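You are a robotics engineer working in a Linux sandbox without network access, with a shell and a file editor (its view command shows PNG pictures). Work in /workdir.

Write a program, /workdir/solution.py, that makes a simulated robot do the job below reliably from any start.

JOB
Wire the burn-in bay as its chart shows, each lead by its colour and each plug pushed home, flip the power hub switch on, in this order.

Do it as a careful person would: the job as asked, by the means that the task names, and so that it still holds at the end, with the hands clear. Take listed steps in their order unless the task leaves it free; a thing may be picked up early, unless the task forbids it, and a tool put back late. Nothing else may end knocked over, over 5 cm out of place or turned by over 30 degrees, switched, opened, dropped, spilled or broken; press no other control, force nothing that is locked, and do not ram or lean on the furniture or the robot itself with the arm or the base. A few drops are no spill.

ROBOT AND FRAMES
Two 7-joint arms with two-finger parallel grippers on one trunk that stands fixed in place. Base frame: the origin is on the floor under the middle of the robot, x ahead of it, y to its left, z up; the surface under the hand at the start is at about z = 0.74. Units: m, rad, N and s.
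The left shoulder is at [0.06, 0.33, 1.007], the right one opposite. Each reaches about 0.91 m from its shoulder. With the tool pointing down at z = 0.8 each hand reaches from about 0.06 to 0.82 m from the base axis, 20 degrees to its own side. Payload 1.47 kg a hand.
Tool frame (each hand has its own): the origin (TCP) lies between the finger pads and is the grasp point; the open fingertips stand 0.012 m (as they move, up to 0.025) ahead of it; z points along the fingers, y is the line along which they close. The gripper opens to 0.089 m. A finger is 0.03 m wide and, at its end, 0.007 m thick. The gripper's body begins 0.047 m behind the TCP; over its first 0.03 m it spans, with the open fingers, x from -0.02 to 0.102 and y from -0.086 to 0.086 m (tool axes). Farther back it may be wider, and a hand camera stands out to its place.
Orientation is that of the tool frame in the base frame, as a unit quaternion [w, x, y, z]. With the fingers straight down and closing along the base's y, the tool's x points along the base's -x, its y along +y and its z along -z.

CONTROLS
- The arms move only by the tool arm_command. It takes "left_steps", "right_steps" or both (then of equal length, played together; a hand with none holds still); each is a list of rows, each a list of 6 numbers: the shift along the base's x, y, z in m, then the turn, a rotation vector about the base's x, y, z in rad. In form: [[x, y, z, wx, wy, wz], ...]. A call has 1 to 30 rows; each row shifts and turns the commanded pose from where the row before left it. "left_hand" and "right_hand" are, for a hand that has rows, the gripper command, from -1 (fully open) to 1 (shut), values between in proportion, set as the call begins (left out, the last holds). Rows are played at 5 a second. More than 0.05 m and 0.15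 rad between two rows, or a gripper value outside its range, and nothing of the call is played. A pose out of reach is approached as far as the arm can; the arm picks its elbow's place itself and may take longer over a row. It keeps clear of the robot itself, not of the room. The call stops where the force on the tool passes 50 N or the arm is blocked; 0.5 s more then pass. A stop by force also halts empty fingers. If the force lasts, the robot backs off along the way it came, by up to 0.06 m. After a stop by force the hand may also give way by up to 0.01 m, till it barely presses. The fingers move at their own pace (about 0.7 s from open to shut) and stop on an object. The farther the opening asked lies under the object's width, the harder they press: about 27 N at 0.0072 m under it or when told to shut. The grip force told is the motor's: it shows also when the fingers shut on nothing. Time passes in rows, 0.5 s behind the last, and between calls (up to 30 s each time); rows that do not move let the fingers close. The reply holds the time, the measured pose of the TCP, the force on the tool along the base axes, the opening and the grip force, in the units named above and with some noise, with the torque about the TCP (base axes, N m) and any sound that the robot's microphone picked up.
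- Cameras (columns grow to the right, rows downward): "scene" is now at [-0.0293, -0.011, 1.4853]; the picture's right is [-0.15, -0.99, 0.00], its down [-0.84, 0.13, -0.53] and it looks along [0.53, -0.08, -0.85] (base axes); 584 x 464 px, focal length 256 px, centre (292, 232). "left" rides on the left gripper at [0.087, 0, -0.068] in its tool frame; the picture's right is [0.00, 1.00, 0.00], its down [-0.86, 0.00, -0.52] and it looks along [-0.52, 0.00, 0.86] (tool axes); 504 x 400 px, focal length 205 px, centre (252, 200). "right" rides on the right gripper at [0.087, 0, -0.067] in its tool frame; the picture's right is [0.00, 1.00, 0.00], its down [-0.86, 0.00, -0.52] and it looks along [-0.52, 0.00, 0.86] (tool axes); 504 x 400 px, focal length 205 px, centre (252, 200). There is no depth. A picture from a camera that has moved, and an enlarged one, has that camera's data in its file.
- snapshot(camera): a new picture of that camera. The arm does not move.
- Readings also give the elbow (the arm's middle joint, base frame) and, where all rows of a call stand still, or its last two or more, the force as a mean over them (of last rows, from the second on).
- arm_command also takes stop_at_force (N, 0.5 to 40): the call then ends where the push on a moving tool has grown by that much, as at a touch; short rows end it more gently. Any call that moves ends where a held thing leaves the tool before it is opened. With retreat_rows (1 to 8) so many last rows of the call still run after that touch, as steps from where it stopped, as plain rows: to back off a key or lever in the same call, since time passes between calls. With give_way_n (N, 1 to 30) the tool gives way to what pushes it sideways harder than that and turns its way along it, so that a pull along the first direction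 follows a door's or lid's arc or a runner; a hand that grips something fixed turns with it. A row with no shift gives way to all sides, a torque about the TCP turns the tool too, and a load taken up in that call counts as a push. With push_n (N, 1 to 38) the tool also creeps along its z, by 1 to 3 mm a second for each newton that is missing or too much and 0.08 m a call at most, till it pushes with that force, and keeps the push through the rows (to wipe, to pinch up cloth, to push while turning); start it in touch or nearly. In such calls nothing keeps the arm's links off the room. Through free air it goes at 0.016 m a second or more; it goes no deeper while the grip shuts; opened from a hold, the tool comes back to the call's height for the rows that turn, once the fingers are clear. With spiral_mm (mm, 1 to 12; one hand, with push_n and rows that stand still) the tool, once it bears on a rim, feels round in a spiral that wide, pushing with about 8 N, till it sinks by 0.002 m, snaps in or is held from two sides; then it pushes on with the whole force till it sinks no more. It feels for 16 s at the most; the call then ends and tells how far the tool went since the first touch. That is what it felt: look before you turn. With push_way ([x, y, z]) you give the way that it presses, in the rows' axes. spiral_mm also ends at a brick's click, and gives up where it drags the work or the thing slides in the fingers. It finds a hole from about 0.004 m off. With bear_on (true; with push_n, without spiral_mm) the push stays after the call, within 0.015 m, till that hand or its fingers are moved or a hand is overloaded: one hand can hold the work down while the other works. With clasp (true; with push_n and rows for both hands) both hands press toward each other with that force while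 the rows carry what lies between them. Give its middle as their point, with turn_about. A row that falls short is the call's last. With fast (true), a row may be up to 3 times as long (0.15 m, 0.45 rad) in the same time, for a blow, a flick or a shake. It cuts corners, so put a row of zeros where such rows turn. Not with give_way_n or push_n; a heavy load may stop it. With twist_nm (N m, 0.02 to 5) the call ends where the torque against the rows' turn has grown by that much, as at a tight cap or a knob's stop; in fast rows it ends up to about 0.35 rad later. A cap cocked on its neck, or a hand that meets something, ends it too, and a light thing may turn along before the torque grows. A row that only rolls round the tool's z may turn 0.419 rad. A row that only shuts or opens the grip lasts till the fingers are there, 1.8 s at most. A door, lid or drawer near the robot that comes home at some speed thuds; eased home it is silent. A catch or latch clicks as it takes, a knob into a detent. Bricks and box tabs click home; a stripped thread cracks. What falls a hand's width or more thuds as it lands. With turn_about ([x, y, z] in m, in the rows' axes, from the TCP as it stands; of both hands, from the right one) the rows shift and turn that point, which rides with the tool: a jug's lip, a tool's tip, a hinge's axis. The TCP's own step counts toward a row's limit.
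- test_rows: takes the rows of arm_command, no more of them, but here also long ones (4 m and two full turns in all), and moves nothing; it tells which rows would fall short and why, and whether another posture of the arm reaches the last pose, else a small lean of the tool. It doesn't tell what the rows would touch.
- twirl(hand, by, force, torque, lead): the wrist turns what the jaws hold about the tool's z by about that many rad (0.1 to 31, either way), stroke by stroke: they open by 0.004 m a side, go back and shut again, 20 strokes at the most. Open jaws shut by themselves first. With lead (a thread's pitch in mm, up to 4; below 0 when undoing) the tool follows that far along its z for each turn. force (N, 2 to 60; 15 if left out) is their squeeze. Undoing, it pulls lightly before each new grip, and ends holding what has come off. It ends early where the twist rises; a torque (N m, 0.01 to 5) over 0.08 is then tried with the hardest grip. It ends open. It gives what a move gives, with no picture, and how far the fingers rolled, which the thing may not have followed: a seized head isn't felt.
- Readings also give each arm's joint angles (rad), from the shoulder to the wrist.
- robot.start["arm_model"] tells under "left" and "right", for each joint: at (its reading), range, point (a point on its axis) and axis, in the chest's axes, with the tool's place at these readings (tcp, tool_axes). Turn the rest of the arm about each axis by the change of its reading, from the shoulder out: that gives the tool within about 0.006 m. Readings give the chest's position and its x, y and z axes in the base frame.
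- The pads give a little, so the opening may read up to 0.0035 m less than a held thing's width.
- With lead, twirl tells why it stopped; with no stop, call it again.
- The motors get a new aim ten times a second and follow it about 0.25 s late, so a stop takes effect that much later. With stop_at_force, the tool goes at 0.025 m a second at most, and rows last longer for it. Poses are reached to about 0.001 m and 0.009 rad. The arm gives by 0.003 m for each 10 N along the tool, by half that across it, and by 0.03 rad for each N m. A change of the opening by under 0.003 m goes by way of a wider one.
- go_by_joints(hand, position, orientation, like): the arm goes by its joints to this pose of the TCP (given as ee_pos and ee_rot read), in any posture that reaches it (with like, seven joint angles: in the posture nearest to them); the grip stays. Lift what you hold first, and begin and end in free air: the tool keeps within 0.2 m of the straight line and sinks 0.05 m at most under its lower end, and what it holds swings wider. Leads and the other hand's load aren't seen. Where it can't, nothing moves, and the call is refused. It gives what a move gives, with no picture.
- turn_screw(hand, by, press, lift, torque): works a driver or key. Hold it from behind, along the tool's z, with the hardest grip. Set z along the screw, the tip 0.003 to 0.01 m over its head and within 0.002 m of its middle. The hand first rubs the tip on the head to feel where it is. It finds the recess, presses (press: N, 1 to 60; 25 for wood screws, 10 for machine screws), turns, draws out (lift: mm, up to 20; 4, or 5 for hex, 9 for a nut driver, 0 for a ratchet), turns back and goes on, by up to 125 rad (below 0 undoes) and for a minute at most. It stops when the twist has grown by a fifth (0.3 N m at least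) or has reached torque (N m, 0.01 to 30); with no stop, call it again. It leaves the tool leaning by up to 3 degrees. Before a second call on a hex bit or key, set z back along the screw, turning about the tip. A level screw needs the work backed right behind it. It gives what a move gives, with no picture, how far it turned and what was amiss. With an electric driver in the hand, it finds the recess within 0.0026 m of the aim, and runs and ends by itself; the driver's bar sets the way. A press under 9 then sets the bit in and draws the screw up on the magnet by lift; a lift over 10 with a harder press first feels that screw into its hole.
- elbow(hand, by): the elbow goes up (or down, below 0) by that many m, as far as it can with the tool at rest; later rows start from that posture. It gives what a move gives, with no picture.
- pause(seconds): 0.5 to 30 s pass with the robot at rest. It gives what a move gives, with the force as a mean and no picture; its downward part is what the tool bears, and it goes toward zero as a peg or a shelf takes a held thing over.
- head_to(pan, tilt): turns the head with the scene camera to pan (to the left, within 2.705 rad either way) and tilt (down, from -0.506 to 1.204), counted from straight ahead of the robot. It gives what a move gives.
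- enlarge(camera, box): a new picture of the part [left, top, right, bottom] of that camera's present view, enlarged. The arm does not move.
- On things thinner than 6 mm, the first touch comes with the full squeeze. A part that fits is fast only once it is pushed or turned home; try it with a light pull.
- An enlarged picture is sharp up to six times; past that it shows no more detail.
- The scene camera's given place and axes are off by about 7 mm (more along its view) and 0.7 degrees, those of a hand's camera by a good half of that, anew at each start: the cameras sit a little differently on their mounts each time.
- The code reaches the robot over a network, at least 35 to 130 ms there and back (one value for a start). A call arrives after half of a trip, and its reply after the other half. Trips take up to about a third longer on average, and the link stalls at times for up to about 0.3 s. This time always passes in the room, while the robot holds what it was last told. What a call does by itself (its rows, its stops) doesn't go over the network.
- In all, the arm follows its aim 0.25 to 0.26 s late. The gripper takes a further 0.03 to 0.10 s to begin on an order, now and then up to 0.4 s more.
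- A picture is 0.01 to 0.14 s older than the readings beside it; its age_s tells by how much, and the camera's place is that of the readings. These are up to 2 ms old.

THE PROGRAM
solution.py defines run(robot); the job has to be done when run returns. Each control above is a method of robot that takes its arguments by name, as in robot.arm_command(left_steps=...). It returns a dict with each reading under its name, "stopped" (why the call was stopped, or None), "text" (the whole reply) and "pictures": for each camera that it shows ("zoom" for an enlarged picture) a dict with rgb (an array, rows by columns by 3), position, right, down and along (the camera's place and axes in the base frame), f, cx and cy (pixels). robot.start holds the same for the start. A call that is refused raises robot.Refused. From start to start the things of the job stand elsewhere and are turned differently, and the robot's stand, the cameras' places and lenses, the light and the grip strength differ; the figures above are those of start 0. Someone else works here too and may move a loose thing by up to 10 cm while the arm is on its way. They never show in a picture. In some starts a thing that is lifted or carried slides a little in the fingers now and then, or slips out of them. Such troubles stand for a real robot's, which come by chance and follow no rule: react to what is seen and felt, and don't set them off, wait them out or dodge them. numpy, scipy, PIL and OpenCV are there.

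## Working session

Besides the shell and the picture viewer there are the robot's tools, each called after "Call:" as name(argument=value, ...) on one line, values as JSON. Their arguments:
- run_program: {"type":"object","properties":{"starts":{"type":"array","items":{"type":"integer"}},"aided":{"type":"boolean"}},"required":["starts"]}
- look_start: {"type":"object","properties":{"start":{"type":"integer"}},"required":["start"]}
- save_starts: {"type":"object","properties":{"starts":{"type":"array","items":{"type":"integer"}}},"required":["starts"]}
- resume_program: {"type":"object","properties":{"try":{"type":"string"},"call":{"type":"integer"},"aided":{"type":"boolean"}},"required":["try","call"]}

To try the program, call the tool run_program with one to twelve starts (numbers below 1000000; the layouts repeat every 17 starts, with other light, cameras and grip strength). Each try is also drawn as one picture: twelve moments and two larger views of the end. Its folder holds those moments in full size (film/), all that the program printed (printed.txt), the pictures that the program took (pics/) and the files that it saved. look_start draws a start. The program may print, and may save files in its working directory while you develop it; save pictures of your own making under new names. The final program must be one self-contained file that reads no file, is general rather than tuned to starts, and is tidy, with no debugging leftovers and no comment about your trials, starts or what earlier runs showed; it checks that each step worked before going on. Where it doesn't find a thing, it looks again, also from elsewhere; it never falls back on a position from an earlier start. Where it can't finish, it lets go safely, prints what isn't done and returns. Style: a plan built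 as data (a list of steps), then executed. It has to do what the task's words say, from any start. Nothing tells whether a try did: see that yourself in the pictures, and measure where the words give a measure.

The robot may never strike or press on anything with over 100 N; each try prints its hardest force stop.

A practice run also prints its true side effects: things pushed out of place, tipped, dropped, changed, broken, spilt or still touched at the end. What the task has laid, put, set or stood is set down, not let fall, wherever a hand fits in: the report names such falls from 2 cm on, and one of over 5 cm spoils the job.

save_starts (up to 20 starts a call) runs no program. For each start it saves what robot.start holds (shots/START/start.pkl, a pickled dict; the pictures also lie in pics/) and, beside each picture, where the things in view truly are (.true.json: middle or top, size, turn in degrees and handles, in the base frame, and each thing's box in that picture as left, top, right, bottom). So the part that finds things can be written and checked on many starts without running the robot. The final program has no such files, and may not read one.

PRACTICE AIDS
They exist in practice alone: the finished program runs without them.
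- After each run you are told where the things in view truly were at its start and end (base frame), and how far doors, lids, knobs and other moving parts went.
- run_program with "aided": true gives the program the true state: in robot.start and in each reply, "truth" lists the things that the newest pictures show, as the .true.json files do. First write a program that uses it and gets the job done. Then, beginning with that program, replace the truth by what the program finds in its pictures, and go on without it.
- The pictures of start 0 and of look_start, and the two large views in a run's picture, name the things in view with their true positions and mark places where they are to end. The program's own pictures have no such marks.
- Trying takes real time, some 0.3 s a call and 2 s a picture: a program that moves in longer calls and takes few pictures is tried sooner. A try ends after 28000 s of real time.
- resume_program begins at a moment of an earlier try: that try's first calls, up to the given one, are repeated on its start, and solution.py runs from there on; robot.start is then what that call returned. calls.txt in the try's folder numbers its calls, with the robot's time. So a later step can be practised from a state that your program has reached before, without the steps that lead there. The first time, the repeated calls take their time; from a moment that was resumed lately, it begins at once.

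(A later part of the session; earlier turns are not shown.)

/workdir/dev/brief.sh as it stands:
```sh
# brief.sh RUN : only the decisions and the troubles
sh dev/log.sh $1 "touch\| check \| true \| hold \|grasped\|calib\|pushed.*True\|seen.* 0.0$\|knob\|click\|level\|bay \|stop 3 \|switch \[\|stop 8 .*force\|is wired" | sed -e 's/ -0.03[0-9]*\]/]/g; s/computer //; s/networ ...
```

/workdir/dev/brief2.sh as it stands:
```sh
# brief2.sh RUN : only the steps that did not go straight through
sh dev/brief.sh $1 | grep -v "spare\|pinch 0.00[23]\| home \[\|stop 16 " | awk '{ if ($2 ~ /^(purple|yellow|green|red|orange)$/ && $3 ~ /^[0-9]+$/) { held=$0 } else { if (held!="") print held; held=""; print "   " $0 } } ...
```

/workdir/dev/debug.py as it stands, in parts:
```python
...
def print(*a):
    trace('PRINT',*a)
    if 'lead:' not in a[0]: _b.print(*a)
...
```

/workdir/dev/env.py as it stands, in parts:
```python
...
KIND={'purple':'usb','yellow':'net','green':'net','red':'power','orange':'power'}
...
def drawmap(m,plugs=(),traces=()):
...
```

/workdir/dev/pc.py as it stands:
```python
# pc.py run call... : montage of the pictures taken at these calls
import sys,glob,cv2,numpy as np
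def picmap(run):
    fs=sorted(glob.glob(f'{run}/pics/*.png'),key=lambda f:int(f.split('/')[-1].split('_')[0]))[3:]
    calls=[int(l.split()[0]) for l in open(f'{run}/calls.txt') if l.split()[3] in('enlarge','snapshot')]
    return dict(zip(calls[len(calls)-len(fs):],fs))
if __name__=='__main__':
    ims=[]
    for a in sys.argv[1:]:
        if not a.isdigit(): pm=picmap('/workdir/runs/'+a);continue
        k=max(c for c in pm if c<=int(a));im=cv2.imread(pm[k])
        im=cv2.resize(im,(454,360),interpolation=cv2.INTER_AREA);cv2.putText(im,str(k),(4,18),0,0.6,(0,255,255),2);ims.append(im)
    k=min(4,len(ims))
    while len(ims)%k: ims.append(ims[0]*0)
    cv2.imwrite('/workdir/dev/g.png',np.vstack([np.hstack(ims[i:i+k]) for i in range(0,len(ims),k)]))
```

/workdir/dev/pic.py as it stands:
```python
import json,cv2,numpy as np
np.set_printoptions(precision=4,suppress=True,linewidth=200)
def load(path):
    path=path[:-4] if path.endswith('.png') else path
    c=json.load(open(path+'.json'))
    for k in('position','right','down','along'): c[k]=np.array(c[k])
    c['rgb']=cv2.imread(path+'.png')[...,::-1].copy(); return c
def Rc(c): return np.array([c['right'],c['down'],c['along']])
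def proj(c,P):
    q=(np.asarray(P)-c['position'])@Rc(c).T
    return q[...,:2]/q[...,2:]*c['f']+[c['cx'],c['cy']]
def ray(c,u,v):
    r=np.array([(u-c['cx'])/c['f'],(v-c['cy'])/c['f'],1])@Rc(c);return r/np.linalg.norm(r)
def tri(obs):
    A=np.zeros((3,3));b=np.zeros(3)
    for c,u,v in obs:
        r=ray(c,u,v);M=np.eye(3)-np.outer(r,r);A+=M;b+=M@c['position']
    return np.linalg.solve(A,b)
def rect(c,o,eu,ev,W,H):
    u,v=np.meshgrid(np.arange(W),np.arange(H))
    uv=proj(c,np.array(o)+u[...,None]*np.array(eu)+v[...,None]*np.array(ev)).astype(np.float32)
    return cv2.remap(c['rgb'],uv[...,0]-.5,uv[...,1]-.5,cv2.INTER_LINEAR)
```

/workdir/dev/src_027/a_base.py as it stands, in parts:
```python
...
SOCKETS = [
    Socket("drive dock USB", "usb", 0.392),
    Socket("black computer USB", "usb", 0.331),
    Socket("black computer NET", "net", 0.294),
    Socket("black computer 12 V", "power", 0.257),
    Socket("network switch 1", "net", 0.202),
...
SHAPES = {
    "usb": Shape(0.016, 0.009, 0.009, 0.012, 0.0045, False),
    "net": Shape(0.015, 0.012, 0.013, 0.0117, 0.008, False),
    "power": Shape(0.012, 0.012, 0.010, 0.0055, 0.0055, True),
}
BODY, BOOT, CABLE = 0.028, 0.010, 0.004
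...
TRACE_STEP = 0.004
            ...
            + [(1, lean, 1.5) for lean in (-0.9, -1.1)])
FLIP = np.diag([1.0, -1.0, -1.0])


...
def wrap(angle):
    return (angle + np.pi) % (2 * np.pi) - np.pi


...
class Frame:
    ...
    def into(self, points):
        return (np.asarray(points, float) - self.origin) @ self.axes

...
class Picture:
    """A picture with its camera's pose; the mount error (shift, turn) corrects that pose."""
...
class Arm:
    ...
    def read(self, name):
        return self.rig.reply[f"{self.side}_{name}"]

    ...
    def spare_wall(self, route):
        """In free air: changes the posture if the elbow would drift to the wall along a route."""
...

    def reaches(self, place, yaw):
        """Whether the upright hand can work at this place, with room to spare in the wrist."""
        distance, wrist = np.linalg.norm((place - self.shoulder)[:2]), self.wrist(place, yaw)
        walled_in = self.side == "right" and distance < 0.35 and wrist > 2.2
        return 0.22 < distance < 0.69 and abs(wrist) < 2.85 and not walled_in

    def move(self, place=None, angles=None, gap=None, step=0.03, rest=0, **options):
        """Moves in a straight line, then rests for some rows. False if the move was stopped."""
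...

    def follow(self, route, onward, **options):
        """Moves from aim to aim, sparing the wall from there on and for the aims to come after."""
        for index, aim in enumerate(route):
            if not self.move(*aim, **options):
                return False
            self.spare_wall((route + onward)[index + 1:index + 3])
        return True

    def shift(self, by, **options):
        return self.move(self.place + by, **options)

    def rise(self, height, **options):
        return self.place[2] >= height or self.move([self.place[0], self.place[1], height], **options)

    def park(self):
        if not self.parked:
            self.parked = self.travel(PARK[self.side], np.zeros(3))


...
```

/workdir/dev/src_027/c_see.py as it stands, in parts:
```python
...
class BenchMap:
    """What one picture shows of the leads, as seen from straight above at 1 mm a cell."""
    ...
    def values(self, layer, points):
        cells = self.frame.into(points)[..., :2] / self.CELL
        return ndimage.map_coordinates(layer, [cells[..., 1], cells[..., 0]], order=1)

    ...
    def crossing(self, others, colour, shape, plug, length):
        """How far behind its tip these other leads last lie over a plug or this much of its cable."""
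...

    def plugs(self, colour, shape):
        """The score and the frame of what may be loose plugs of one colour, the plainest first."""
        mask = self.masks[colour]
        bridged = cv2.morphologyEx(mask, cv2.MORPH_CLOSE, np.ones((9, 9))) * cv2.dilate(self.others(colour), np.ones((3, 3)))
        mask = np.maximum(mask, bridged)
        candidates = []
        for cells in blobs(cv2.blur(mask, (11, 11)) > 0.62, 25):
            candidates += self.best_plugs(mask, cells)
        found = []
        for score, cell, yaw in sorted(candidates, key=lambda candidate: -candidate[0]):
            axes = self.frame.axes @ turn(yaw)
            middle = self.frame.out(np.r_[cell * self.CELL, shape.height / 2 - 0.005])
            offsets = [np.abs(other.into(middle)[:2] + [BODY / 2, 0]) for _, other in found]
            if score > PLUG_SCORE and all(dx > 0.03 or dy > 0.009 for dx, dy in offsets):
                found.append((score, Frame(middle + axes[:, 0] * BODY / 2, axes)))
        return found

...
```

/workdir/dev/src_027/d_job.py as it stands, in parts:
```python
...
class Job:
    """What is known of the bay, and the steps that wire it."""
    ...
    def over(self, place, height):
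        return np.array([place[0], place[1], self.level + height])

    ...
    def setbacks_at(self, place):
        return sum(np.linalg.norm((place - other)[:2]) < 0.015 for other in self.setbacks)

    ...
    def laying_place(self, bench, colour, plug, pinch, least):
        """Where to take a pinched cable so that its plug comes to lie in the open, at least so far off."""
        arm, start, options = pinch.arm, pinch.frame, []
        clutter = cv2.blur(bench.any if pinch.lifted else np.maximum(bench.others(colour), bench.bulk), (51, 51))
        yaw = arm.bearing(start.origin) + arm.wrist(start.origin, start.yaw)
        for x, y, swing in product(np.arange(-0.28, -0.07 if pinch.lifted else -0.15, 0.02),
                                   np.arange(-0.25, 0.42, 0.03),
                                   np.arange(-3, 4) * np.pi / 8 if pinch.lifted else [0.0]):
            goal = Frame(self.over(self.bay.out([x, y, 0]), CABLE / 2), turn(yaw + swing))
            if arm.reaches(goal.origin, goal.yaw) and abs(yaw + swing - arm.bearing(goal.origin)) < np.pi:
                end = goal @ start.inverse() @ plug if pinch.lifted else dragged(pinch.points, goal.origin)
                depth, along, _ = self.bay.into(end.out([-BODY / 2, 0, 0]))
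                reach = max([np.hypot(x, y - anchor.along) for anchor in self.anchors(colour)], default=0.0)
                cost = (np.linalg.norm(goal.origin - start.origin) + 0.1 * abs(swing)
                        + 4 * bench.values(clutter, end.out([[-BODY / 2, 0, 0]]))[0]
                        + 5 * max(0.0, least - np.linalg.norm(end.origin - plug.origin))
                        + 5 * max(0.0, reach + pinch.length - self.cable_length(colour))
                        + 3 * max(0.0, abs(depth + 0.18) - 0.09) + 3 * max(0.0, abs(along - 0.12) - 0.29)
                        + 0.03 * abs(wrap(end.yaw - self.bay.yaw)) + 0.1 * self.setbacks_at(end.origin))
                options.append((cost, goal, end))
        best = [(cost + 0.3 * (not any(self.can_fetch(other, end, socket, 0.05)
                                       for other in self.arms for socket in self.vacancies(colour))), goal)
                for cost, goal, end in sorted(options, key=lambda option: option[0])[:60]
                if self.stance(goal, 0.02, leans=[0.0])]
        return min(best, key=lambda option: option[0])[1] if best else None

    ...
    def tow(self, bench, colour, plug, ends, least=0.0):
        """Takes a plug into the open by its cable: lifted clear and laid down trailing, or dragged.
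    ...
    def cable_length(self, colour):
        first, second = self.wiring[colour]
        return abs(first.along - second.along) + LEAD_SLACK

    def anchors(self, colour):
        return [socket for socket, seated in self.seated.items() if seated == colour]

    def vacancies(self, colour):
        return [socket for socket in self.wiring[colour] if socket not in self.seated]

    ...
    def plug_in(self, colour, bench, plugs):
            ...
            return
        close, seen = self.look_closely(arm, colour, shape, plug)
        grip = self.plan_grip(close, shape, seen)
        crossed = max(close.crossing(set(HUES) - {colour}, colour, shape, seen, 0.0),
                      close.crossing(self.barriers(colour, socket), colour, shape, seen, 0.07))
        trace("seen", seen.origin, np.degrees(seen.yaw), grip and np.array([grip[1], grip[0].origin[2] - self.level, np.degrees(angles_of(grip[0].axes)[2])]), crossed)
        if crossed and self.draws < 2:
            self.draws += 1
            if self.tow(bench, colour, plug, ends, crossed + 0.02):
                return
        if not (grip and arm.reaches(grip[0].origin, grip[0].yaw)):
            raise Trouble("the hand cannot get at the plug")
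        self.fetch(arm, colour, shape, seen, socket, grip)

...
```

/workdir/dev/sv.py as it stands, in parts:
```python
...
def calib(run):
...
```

```bash
cd /workdir && for s in 58 53 55; do echo == $s; sh dev/brief2.sh 027_start$s | grep -v "travel right" | cut -c1-120; done; grep -B12 -A3 "thud" runs/017_start9/trace.txt | cut -c1-150; grep -h -B2 "not between" runs/0{17,21,23,27}_*/trace.txt | cut -c1-150
```

```text
== 58
104 yellow 2 [-0.175 0.232] -105.0 black NET left 0
   107 yellow lead: the hand cannot get at the plug
110 yellow 2 [-0.197 0.232] -95.0 black NET left 0
   116 stop 5 r3 force
   117 stop 5 r3 force
   117 yellow lead: the fingers came down on something
121 yellow 2 [-0.175 0.232] -105.0 black NET left 1
   121 tow 0.054 True [-0.159 0.289] -107.4 left [-0.12 0.29] -107.4803
166 yellow 3 [-0.194 0.234] -95.0 switch 1 left 1
   166 tow 0.15 False [-0.182 0.387] -107.9 left [-0.16 0.41] -107.9848
211 green 2 [-0.043 0.007] 54.9 white NET right 0
   211 tow 0.07 True [-0.055 -0.076] 55.6 right [-0.14 -0.04] 55.6096
230 green 3 [-0.096 0.025] 59.9 white NET right 0
   230 tow 0.054 True [-0.086 -0.027] 32.5 right [-0.14 0.05] 32.5193
   242 stop 4 r2 force
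249 green 1 [-0.088 0.088] 44.9 white NET right 0
   266 pushed [-22.384 4.079 6.48 ] False
   271 pushed [-24.679 2.984 3.334] False
   275 green lead: the plug did not snap in
   276 stop 4 r11 force
283 green 3 [-0.084 0.085] 34.9 white NET right 1
   283 tow 0.11 True [-0.179 0.025] 28.2 right [-0.18 0.08] 28.2224
302 green 2 [-0.037 0.072] 9.9 white NET right 0
380 red 1 [-0.288 0.144] -95.0 hub A right 0
406 orange 4 [-0.204 -0.015] 54.9 white 12 V right 0
   409 seen [0.34 -0.194 0.746] 55.1676 [0.023 0.029 0. ] 0.034
   409 tow 0.054 False [-0.237 -0.062] 55.862 right [-0.26 -0.13] 55.862
429 orange 4 [-0.199 -0.076] 39.9 white 12 V right 0
456 orange 3 [-0.226 0.003] 54.9 hub C right 0
   459 seen [0.32 -0.176 0.746] 50.9344 [0.023 0.029 0. ] 0.02
   459 tow 0.054 False [-0.256 -0.046] 69.2 right [-0.26 -0.1] 69.2271
479 orange 3 [-0.258 -0.042] 104.9 hub C right 1
   479 tow 0.054 True [-0.245 -0.099] 98.6 right [-0.26 -0.04] 98.6998
498 orange 3 [-0.269 0.019] 104.9 hub C right 0
== 53
153 green 2 [-0.064 0.002] 65.1 white NET right 0
179 green 1 [-0.126 -0.045] 55.1 switch 3 right 0
231 red 1 [-0.252 0.158] -119.8 hub A right 0
   231 tow 0.054 True [-0.223 0.208] 58.2 right [-0.18 0.2] 58.2192
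251 red 2 [-0.208 0.149] -119.8 hub A right 0
   254 red lead: the hand cannot get at the plug
257 red 2 [-0.208 0.149] -119.8 hub A right 1
   257 tow 0.054 True [-0.179 0.199] 59.1 right [-0.14 0.17] 59.1751
276 red 4 [-0.154 0.113] -104.8 hub A right 0
   292 pushed [0.939 0.29 2.122] False
   295 again [3.839 0.69 2.622] True
305 orange 3 [-0.249 0.053] 105.1 white 12 V right 0
   308 seen [0.296 -0.177 0.746] 104.2073 [0.023 0.026 0. ] 0.078
   308 tow 0.13 False [-0.21 -0.076] -72.9 right [-0.26 -0.19] -72.9609
328 orange 3 [-0.267 -0.054] 90.1 white 12 V right 0
   328 tow 0.09 True [-0.263 -0.148] -80.3 right [-0.26 -0.16] -102.8216
347 orange 2 [-0.23 -0.071] 70.1 white 12 V right 0
   363 ELBOW arm_command [0.179 -0.348 1.28 ] [0.51 -0.401 0.798]
   364 ELBOW arm_command [0.185 -0.348 1.274] [0.52 -0.401 0.799]
   365 ELBOW arm_command [0.195 -0.35 1.271] [0.527 -0.401 0.8 ]
   366 ELBOW arm_command [0.195 -0.35 1.271] [0.527 -0.401 0.8 ]
   367 ELBOW arm_command [0.185 -0.348 1.278] [0.524 -0.402 0.798]
   368 ELBOW arm_command [0.185 -0.348 1.278] [0.524 -0.401 0.798]
   369 ELBOW arm_command [0.187 -0.349 1.276] [0.524 -0.401 0.798]
   370 ELBOW arm_command [0.187 -0.349 1.277] [0.525 -0.402 0.798]
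   371 ELBOW arm_command [0.187 -0.348 1.275] [0.523 -0.401 0.799]
375 orange 5 [-0.283 -0.042] 110.1 hub C right 0
   375 tow 0.054 True [-0.263 -0.097] -72.7 right [-0.26 -0.1] -117.7356
394 orange 4 [-0.252 -0.04] 100.1 hub C right 0
== 55
49 purple 4 [-0.079 0.233] -115.0 dock USB left 0
   49 tow 0.186 False [-0.032 0.386] -5.7 left [-0.24 0.38] -5.7267
172 green 2 [-0.085 0.099] 99.9 white NET right 0
198 green 2 [-0.151 0.01] 69.9 switch 3 right 0
250 red 1 [-0.304 0.101] -100.0 hub A right 0
277 orange 4 [-0.1 -0.025] 79.9 white 12 V right 0
   280 seen [0.443 -0.204 0.746] 81.7377 [0.023 0.026 0. ] 0.071
   280 tow 0.094 False [-0.111 -0.123] 89.0 right [-0.2 -0.19] 89.0249
300 orange 5 [-0.174 -0.095] 74.9 white 12 V right 0
   306 stop 5 r5 force
   307 stop 5 r3 force
   307 orange lead: the fingers came down on something
311 orange 5 [-0.176 -0.066] 64.9 white 12 V right 0
   314 orange lead: the hand cannot get at the plug
317 orange 5 [-0.175 -0.096] 79.9 white 12 V right 1
   317 tow 0.054 True [-0.185 -0.154] 78.9 right [-0.14 -0.16] 78.9984
337 orange 3 [-0.129 -0.101] 79.9 white 12 V right 0
363 orange 5 [-0.174 -0.054] 74.9 hub C right 1
   363 tow 0.054 True [-0.191 -0.11] 69.701 right [-0.24 -0.1] 69.701
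383 orange 5 [-0.236 -0.039] 94.9 hub C right 0
[244 616s]   true red plug [ 0.327 -0.021  0.746] -97 90 in hand [  20.819   -0.448 -114.704]
[244 617s] seen [ 0.327 -0.02   0.746] -95.9076 [0.023 0.026 0.   ] 0.0
[248 621s] grasped 0.0121 [ 18.165  -0.    -20.732]
[254 643s]   true red plug [0.552 0.027 0.779] 0 90 in hand [ 18.742  -0.4   -20.863]
[254 643s] hold [-0.015  0.389 -0.318] [-0.145  1.699  0.   ] 0.9867
[256 653s] touch [-9.708 -0.135 -0.882] [0.2514, 0.188, 1.1847]
[257 658s] pushed [ 0.192 -0.835 -0.282] True
[263 664s] red 5 [-0.21   0.149 -0.032] -109.9102 power hub A right 0
[266 668s]   true red plug [ 0.436 -0.081  0.746] -108 90 in hand [  17.925    1.617 -113.777]
[266 669s] seen [ 0.436 -0.081  0.746] -108.0948 [0.023 0.026 0.   ] 0.089
[266 669s] tow 0.11 False [-0.169  0.255 -0.036] 67.225 right [-0.28   0.38  -0.036] 67.225
[274 681s] pinch 0.0028 [0.475 0.026 0.767] 0.0 -86.6041
[283 715s] TEXT heard: thud
[284 716s] red 3 [-0.227  0.215 -0.032] -54.9102 power hub A right 0
[287 719s]   true red plug [ 0.417 -0.016  0.746] -56 90 in hand [  19.252   -0.359 -114.352]
[287 720s] seen [ 0.416 -0.015  0.746] -55.3417 [0.023 0.026 0.   ] 0.0
[166 425s]   true green plug [ 0.453 -0.365  0.779] 0 90 in hand [ 18.46   -0.368 -20.936]
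[166 426s] hold [-1.835 -0.036  1.968] [ 0.189 -7.389  0.   ] 0.0
[166 426s] PRINT green lead: the plug is not between the fingers
--
[187 461s]   true green plug [ 0.453 -0.365  0.778] 0 90 in hand [ 18.3  -0.2 -21.5]
[187 462s] hold [-2.065 -0.027  2.316] [ 0.514 -7.641  0.   ] 0.0
[187 462s] PRINT green lead: the plug is not between the fingers
--
[211 523s]   true green plug [ 0.553 -0.049  0.778] 0 90 in hand [ 18.5    -0.116 -20.8  ]
[211 523s] hold [5.147 2.19  0.263] [ -1.343 -12.009   0.   ] 0.0
[211 523s] PRINT green lead: the plug is not between the fingers
--
[255 607s]   true green plug [ 0.553 -0.05   0.779] 0 90 in hand [ 17.7   0.2 -20.4]
[255 607s] hold [-0.71  -0.849  3.144] [ -2.066 -35.526   0.   ] 0.0
[255 607s] PRINT green lead: the plug is not between the fingers
--
[314 737s]   true green plug [ 0.552 -0.05   0.779] 0 90 in hand [ 18.359   0.041 -20.337]
[314 738s] hold [1.864 1.781 2.221] [-2.412 -3.953  0.   ] 0.0
[314 738s] PRINT green lead: the plug is not between the fingers
--
[358 822s]   true green plug [ 0.552 -0.05   0.779] 0 90 in hand [ 17.644   0.13  -21.665]
[358 822s] hold [2.778 1.522 2.834] [ -2.528 -17.597   0.   ] 0.0
[358 822s] PRINT green lead: the plug is not between the fingers
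--
[398 903s]   true green plug [ 0.551 -0.05   0.779] 1 90 in hand [ 17.341   0.273 -20.466]
[398 904s] hold [1.485 1.878 2.17 ] [-2.005 -2.237  0.   ] 0.0
[398 904s] PRINT green lead: the plug is not between the fingers
```

```bash
cd /workdir && python - <<'EOF'
import re
p='dev/src/a_base.py';s=open(p).read()
old=s[s.index('    def follow(self, route, onward, **options):'):s.index('    def shift(self, by, **options):')]
new='''    def follow(self, route, onward, **options):
        """Moves from aim to aim and spares the wall for those to come; if stopped, it eases off.

        Toward the shoulder, where the folding arm swings its elbow out, it goes in short legs.
        """
        for index, aim in enumerate(route):
            start = self.place
            legs = 1 + int(np.linalg.norm(aim[0] - start) / 0.05) if self.folding(aim[0]) else 1
            for place, angles in np.linspace((start, self.angles), aim, legs + 1)[1:]:
                if not self.move(place, angles, **options):
                    back = start - self.place
                    self.shift(back * EASE_OFF / max(np.linalg.norm(back), EASE_OFF), **options)
                    self.spare_wall([])
                    return False
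                self.spare_wall((route + onward)[index:index + 3])
        return True

'''
s=s.replace(old,new)
s=s.replace('''    def reaches(self, place, yaw):
        """Whether the upright hand can work at this place, with room to spare in the wrist."""
        distance, wrist = np.linalg.norm((place - self.shoulder)[:2]), self.wrist(place, yaw)
''','''    def folding(self, place):
        """How far a place lies inside the circle in which the arm has to fold up tightly."""
        return max(0.0, FOLDING_REACH - np.linalg.norm((place - self.shoulder)[:2]))

    def reaches(self, place, yaw):
        """Whether the upright hand can work at this place, with room to spare in the wrist."""
        distance, wrist = np.linalg.norm((place - self.shoulder)[:2]), self.wrist(place, yaw)
''')
s=s.replace('''FLIP = np.diag([1.0, -1.0, -1.0])
''','''FOLDING_REACH = 0.33
EASE_OFF = 0.02  # the way back after a cable has held the hand up
FLIP = np.diag([1.0, -1.0, -1.0])
''')
open(p,'w').write(s)
p='dev/src/d_job.py';s=open(p).read()
s=s.replace('''        arm, start, options = pinch.arm, pinch.frame, []
''','''        arm, start, options = pinch.arm, pinch.frame, []
        spans = [end.along - anchor.along for anchor in self.anchors(colour) for end in self.vacancies(colour)]
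''')
s=s.replace('''                        + 0.03 * abs(wrap(end.yaw - self.bay.yaw)) + 0.1 * self.setbacks_at(end.origin))
''','''                        + 0.03 * abs(wrap(end.yaw - self.bay.yaw)) + 0.1 * self.setbacks_at(end.origin)
                        + 0.2 * twisting + 1.5 * arm.folding(goal.origin))
''')
s=s.replace('''                cost = (np.linalg.norm(goal.origin - start.origin) + 0.1 * abs(swing)
''','''                # A lead that is made to point away from its socket twists, and rolls its plug over.
                twisting = sum(max(0.0, abs(wrap(end.yaw - self.bay.yaw - 0.8 * np.sign(span))) - 1.2)
                               for span in spans)
                cost = (np.linalg.norm(goal.origin - start.origin) + 0.1 * abs(swing)
''')
open(p,'w').write(s)
EOF
cat dev/t_plan.py; python dev/t_elbow4.py | tail -5 | cut -c1-400
```

```text
# offline: plan a tow on a survey.  t_plan.py run,call,colour,wired,least ...   (wired: initials of wired leads, digit = this lead's seated end)
exec(open('/workdir/dev/env.py').read())
from pc import picmap
from sv import calib
trace=lambda *a:print(*a)
class R:
    start=pickle.load(open('/workdir/shots/0/start.pkl','rb'))
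W={'purple':(0,1),'yellow':(2,4),'green':(6,12),'red':(3,8),'orange':(10,13)}
ims=[]
for spec in sys.argv[1:]:
    run,c,col,wired,least=spec.split(',');job=Job(R());job.bay,err=calib(run);pm=picmap('/workdir/runs/'+run)
    job.wiring={k:[SOCKETS[i] for i in v] for k,v in W.items()}
    job.seated={s:k for k in W if k[0] in wired for s in job.wiring[k]}
    for ch in wired:
        if ch.isdigit(): job.seated[job.wiring[col][int(ch)]]=col
    k=max(q for q in pm if q<=int(c));b=BenchMap(Picture(load(pm[k][:-4]),'scene',err['scene']),job.bay,job.seated)
    socks=job.vacancies(col);sh=SHAPES[KIND[col]];job.survey=lambda:b;_,ps=job.find_plugs(col,sh)
    print(spec,[(round(float(s),2),job.bay.into(q.origin)[:2]) for s,q in ps])
    plug,sock,arm=job.choose(b,col,ps,socks,sh);t0=time.time()
    ends=[p for _,p in ps[:len(socks)]]+[job.home(s) for s in job.anchors(col)]
    for pinch in job.pinches(b,col,plug,ends,float(least))[:8]:
        goal=job.laying_place(b,col,plug,pinch,max(float(least),0.04))
        if goal: break
    else:
        print('  no hold');ims.append(drawmap(b,[plug],[job.course(b,col,plug,ends)])[...,::-1]);continue
    print('  ',job.bay.into(plug.origin),sock.name,arm.side,'tow',round(pinch.length,3),pinch.lifted,job.bay.into(pinch.frame.origin),pinch.arm.side,job.bay.into(goal.origin),round(time.time()-t0,1));T=goal@pinch.frame.inverse()
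    end=T@plug if pinch.lifted else dragged(pinch.points,goal.origin)
    ims.append(drawmap(b,[pinch.frame@Frame([0.014,0,0],np.eye(3)),goal@Frame([0.014,0,0],np.eye(3)),end],[job.course(b,col,plug,ends)])[...,::-1])
while len(ims)%2: ims.append(ims[0]*0)
cv2.imwrite('/workdir/dev/g.png',np.vstack([np.hstack(ims[i:i+2]) for i in range(0,len(ims),2)]))
[-0.338 -0.336 -0.334 -0.29 ] [-0.114 -0.054 -0.035] 87 [[ 0.     0.     0.     0.003  0.02 ]
 [-0.018 -0.001  0.     0.     0.   ]] 0.25119935115178427 [-0.488 -0.323  0.4    1.958  0.124  1.483 -0.118] [ 0.028 -0.29   1.3  ]
Counter({(np.float64(-0.5), np.float64(-0.3), np.float64(0.4)): 120})
```

```bash
cd /workdir && python dev/t_plan.py 027_start66,172,green,py,0 027_start63,507,green,pyro1,0 027_start63,541,green,pyro1,0 027_start53,305,orange,pygr,0.098 027_start55,277,orange,pygr,0.091 027_start63,321,orange,pygr,0.123 2>&1 | cut -c1-200
```

```text
027_start66,172,green,py,0 [(1.23, array([-0.057 , -0.0549])), (1.23, array([-0.023 , -0.0339])), (0.88, array([-0.0264, -0.1025])), (0.81, array([-0.0489, -0.2957]))]
   [-0.057  -0.0549 -0.032 ] white computer NET right tow 0.098 True [-0.0414 -0.1493 -0.036 ] right [-0.08  -0.16  -0.036] 0.5
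027_start63,507,green,pyro1,0 [(1.24, array([-0.352,  0.037])), (0.9, array([-0.3939,  0.0737]))]
   [-0.352  0.037 -0.032] network switch 3 left tow 0.054 True [-0.2937  0.0355 -0.036 ] right [-0.26   0.05  -0.036] 0.5
027_start63,541,green,pyro1,0 [(1.24, array([-0.2768,  0.0854]))]
   [-0.2768  0.0854 -0.032 ] network switch 3 right tow 0.054 True [-0.2189  0.078  -0.036 ] right [-0.24   0.08  -0.036] 0.8
027_start53,305,orange,pygr,0.098 [(1.25, array([-0.2486,  0.0525])), (1.23, array([-0.2864,  0.0438])), (0.8, array([-0.2084, -0.1528]))]
   [-0.2486  0.0525 -0.032 ] white computer 12 V right tow 0.13 False [-0.2098 -0.0756 -0.036 ] right [-0.24  -0.19  -0.036] 0.2
027_start55,277,orange,pygr,0.091 [(1.23, array([-0.0996, -0.0252])), (1.21, array([-0.1366, -0.0192])), (0.92, array([-0.11 , -0.082])), (0.9, array([-0.137 , -0.2301]))]
   [-0.0996 -0.0252 -0.032 ] white computer 12 V right tow 0.094 False [-0.111  -0.1226 -0.036 ] right [-0.16  -0.22  -0.036] 0.3
027_start63,321,orange,pygr,0.123 [(1.24, array([-0.273 ,  0.1295])), (1.24, array([-0.306 ,  0.1065]))]
   [-0.273   0.1295 -0.032 ] white computer 12 V right tow 0.126 False [-0.1921  0.0276 -0.036 ] right [-0.24  -0.16  -0.036] 0.2
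```

View /workdir/dev/g.png

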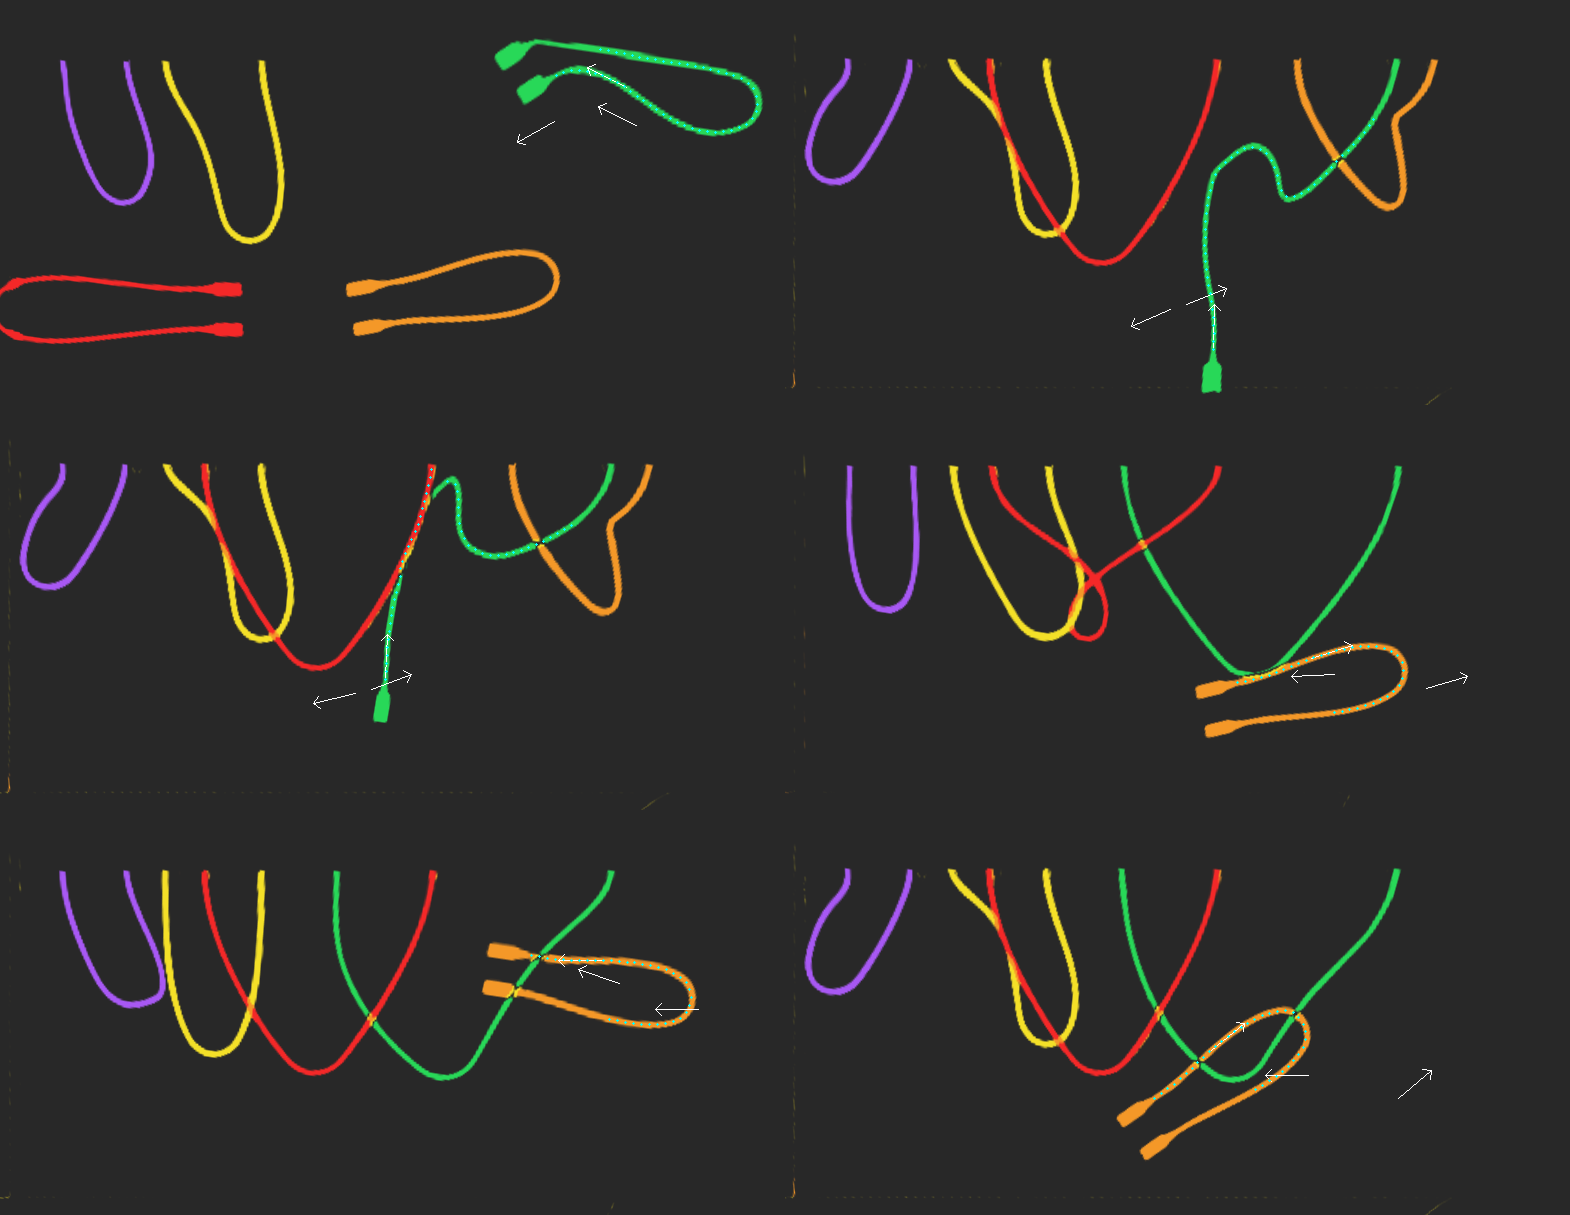

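```bash
cd /workdir && cat > dev/t_cross.py <<'EOF'
exec(open('/workdir/dev/env.py').read())
from pc import picmap
from sv import calib
import re
trace=lambda *a:None
class R:
    start=pickle.load(open('/workdir/shots/0/start.pkl','rb'))
W={'purple':(0,1),'yellow':(2,4),'green':(6,12),'red':(3,8),'orange':(10,13)}
ims=[]
for f in sorted(glob.glob('/workdir/runs/02[137]_*/trace.txt')):
    run=f.split('/')[-2];L=open(f).read().splitlines();last=None
    for i,l in enumerate(L):
        m=re.match(r'\[(\d+) \d+s\] (purple|yellow|green|red|orange) \d+ \[(.*?)\] (\S+) (.*) (left|right) \d+',l)
        if m: last=m
        if ' seen ' in l and float(l.split()[-1])>0 and ' tow ' in L[i+1]:
            c,col=int(last[1]),last[2];job=Job(R());job.bay,err=calib(run);pm=picmap('/workdir/runs/'+run)
            job.wiring={k:[SOCKETS[i] for i in v] for k,v in W.items()}
            order=list(W);job.seated={s:k for k in order[:order.index(col)] for s in job.wiring[k]}
            k=max(q for q in pm if q<=c);b=BenchMap(Picture(load(pm[k][:-4]),'scene',err['scene']),job.bay,job.seated)
            sh=SHAPES[KIND[col]];ps=b.plugs(col,sh);xy=np.array(last[3].split(),float)[:2]
            if not ps: continue
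            plug=min((p for _,p in ps),key=lambda p:np.linalg.norm(job.bay.into(p.origin)[:2]-xy))
            far=b.crossing(set(job.seated.values()),col,sh,plug,job.cable_length(col)/2);cr=float(l.split()[-1])
            print(run,c,col,'close',cr,'far',round(far,3),'<<<' if far>cr+0.02 else '')
            if far>cr+0.02:
                im=drawmap(b,[plug],[b.trace(col,plug)[:int((far-0.043)/TRACE_STEP)]])[...,::-1].copy();cv2.putText(im,f'{run} {c}',(5,395),0,0.7,(255,255,255),1);ims.append(cv2.resize(im,None,fx=0.7,fy=0.7,interpolation=cv2.INTER_AREA))
while len(ims)%3: ims.append(ims[0]*0)
cv2.imwrite('/workdir/dev/g.png',np.vstack([np.hstack(ims[i:i+3]) for i in range(0,len(ims),3)]))
EOF
python dev/t_cross.py
```

```text
021_start18 257 orange close 0.001 far 0.0 
021_start18 280 orange close 0.003 far 0.0 
021_start20 260 orange close 0.04 far 0.036 
021_start21 345 orange close 0.074 far 0.0 
021_start26 250 red close 0.074 far 0.068 
023_start38 276 orange close 0.072 far 0.0 
023_start42 321 orange close 0.101 far 0.0 
023_start43 250 red close 0.09 far 0.089 
023_start48 257 orange close 0.052 far 0.0 
027_start53 305 orange close 0.078 far 0.0 
027_start54 257 orange close 0.047 far 0.0 
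027_start54 280 orange close 0.009 far 0.0 
027_start55 277 orange close 0.071 far 0.0 
027_start58 406 orange close 0.034 far 0.025 
027_start58 456 orange close 0.02 far 0.0 
027_start63 321 orange close 0.103 far 0.0 Traceback (most recent call last):
  File "/workdir/dev/t_cross.py", line 28, in <module>
    cv2.imwrite('/workdir/dev/g.png',np.vstack([np.hstack(ims[i:i+3]) for i in range(0,len(ims),3)]))
                                     ~~~~~~~~~^^^^^^^^^^^^^^^^^^^^^^^^^^^^^^^^^^^^^^^^^^^^^^^^^^^^^^
    return _nx.concatenate(arrs, 0, dtype=dtype, casting=casting)
           ~~~~~~~~~~~~~~~^^^^^^^^^^^^^^^^^^^^^^^^^^^^^^^^^^^^^^^
ValueError: need at least one array to concatenate
```

View /workdir/dev/g.png

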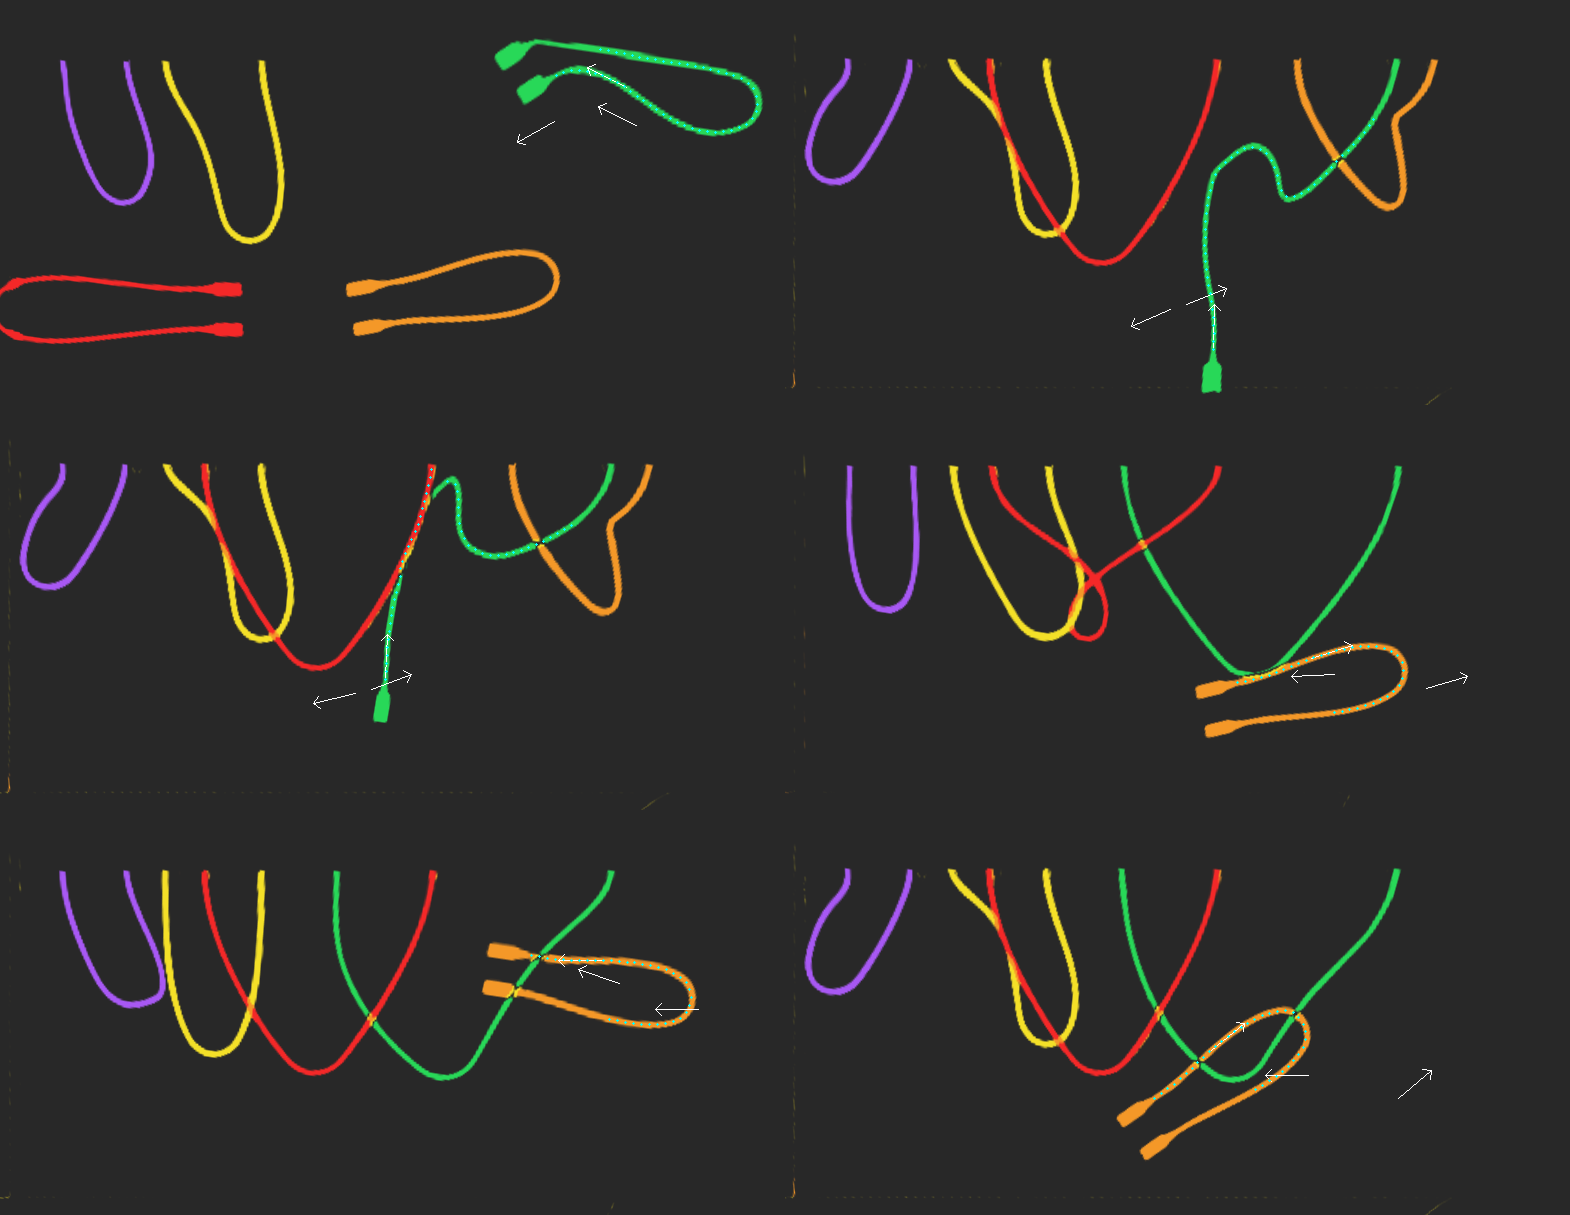

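```bash
cd /workdir && python - <<'EOF'
p='dev/src/c_see.py';s=open(p).read()
s=s.replace('''    def plugs(self, colour, shape):
        """The score and the frame of what may be loose plugs''','''    def last_meeting(self, colour, plug, length):
        """How far behind its plug this much of a cable last meets another lead, over or under it."""
        points = self.trace(colour, plug)[:int(length / TRACE_STEP)]
        others = cv2.dilate(cv2.erode(self.others(colour), np.ones((2, 2))), np.ones((8, 8)))
        return max(BODY + BOOT + TRACE_STEP * np.flatnonzero(self.values(others, points) > 0.7), default=0.0)

    def plugs(self, colour, shape):
        """The score and the frame of what may be loose plugs''')
open(p,'w').write(s)
EOF
sed -i 's/far=b.crossing(set(job.seated.values()),col,sh,plug,job.cable_length(col)\/2)/far=b.last_meeting(col,plug,job.cable_length(col)\/2)/' dev/t_cross.py && python dev/t_cross.py
```

```text
021_start18 257 orange close 0.001 far 0.202 <<<
021_start18 280 orange close 0.003 far 0.118 <<<
021_start20 260 orange close 0.04 far 0.0 
021_start21 345 orange close 0.074 far 0.046 
021_start26 250 red close 0.074 far 0.142 <<<
023_start38 276 orange close 0.072 far 0.046 
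023_start42 321 orange close 0.101 far 0.082 
023_start43 250 red close 0.09 far 0.154 <<<
023_start48 257 orange close 0.052 far 0.042 
027_start53 305 orange close 0.078 far 0.082 
027_start54 257 orange close 0.047 far 0.038 
027_start54 280 orange close 0.009 far 0.0 
027_start55 277 orange close 0.071 far 0.046 
027_start58 406 orange close 0.034 far 0.0 
027_start58 456 orange close 0.02 far 0.0 
027_start63 321 orange close 0.103 far 0.21 <<<
```

View /workdir/dev/g.png

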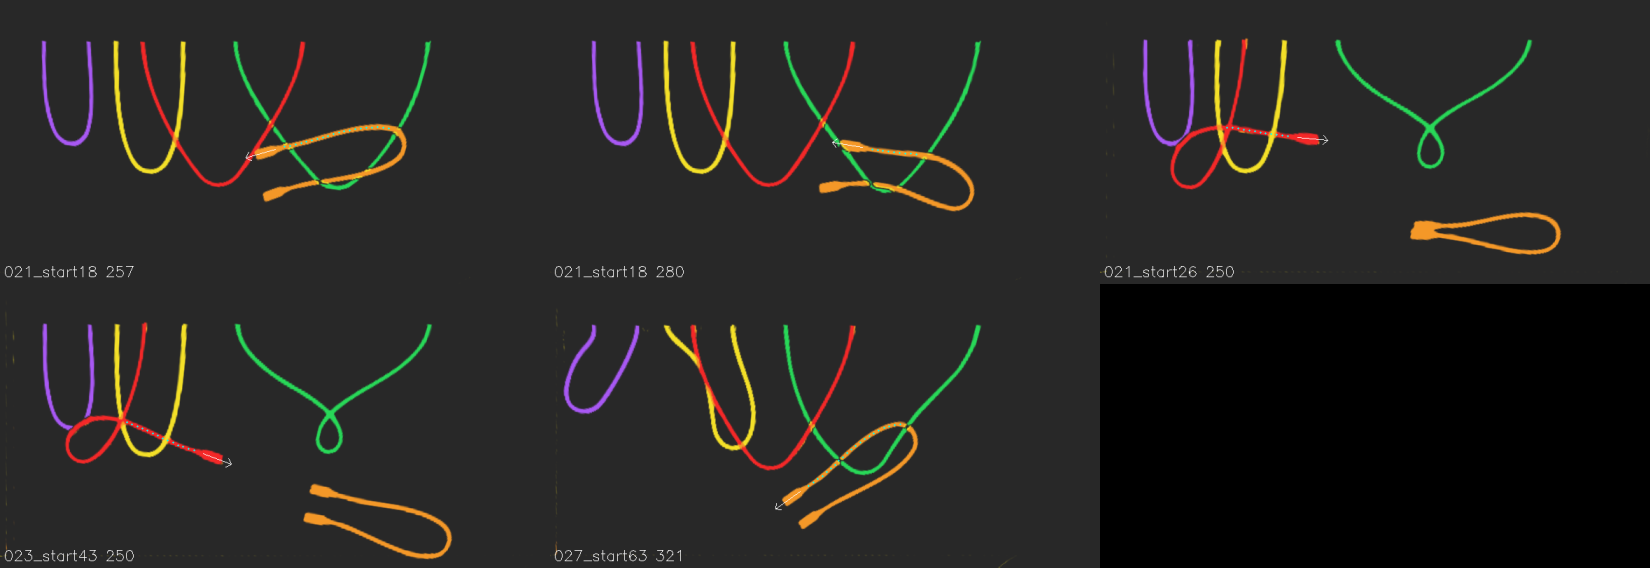

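```bash
cd /workdir && python - <<'EOF'
p='dev/src/d_job.py';s=open(p).read()
s=s.replace('''            if self.tow(bench, colour, plug, ends, crossed + 0.02):
''','''            covered = max(crossed, bench.last_meeting(colour, plug, self.cable_length(colour) / 2))
            if self.tow(bench, colour, plug, ends, covered + 0.02):
''')
open(p,'w').write(s)
EOF
python dev/t_plan.py 021_start18,257,orange,pygr,0.222 021_start26,250,red,pyg0,0.162 023_start43,250,red,pyg0,0.174 027_start63,321,orange,pygr,0.23 2>&1 | cut -c1-200; sh dev/build.sh
```

```text
021_start18,257,orange,pygr,0.222 [(1.24, array([-0.2428,  0.0872])), (1.24, array([-0.1816,  0.0985])), (0.92, array([-0.1408, -0.0999])), (0.86, array([-0.181 , -0.1141])), (0.8, array([-0.144, -0.1
   [-0.1816  0.0985 -0.032 ] white computer 12 V right tow 0.246 False [-0.1865 -0.1032 -0.036 ] right [-0.28  -0.19  -0.036] 0.2
021_start26,250,red,pyg0,0.162 [(1.24, array([-0.1592,  0.1541])), (0.85, array([-0.1638,  0.2834])), (0.83, array([-0.1441,  0.3241]))]
   [-0.1592  0.1541 -0.032 ] power hub A right tow 0.222 False [-0.1885  0.3588 -0.036 ] left [-0.18   0.38  -0.036] 0.3
023_start43,250,red,pyg0,0.174 [(1.24, array([-0.2128,  0.1478])), (0.88, array([-0.148 ,  0.3285])), (0.82, array([-0.1523,  0.282 ])), (0.8, array([-0.1799,  0.2343]))]
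   [-0.2128  0.1478 -0.032 ] power hub A right tow 0.174 False [-0.1521  0.3144 -0.036 ] left [-0.16   0.35  -0.036] 0.2
027_start63,321,orange,pygr,0.23 [(1.24, array([-0.273 ,  0.1295])), (1.24, array([-0.306 ,  0.1065]))]
   [-0.273   0.1295 -0.032 ] white computer 12 V right tow 0.254 False [-0.2046 -0.0494 -0.036 ] right [-0.24  -0.13  -0.036] 0.2
```

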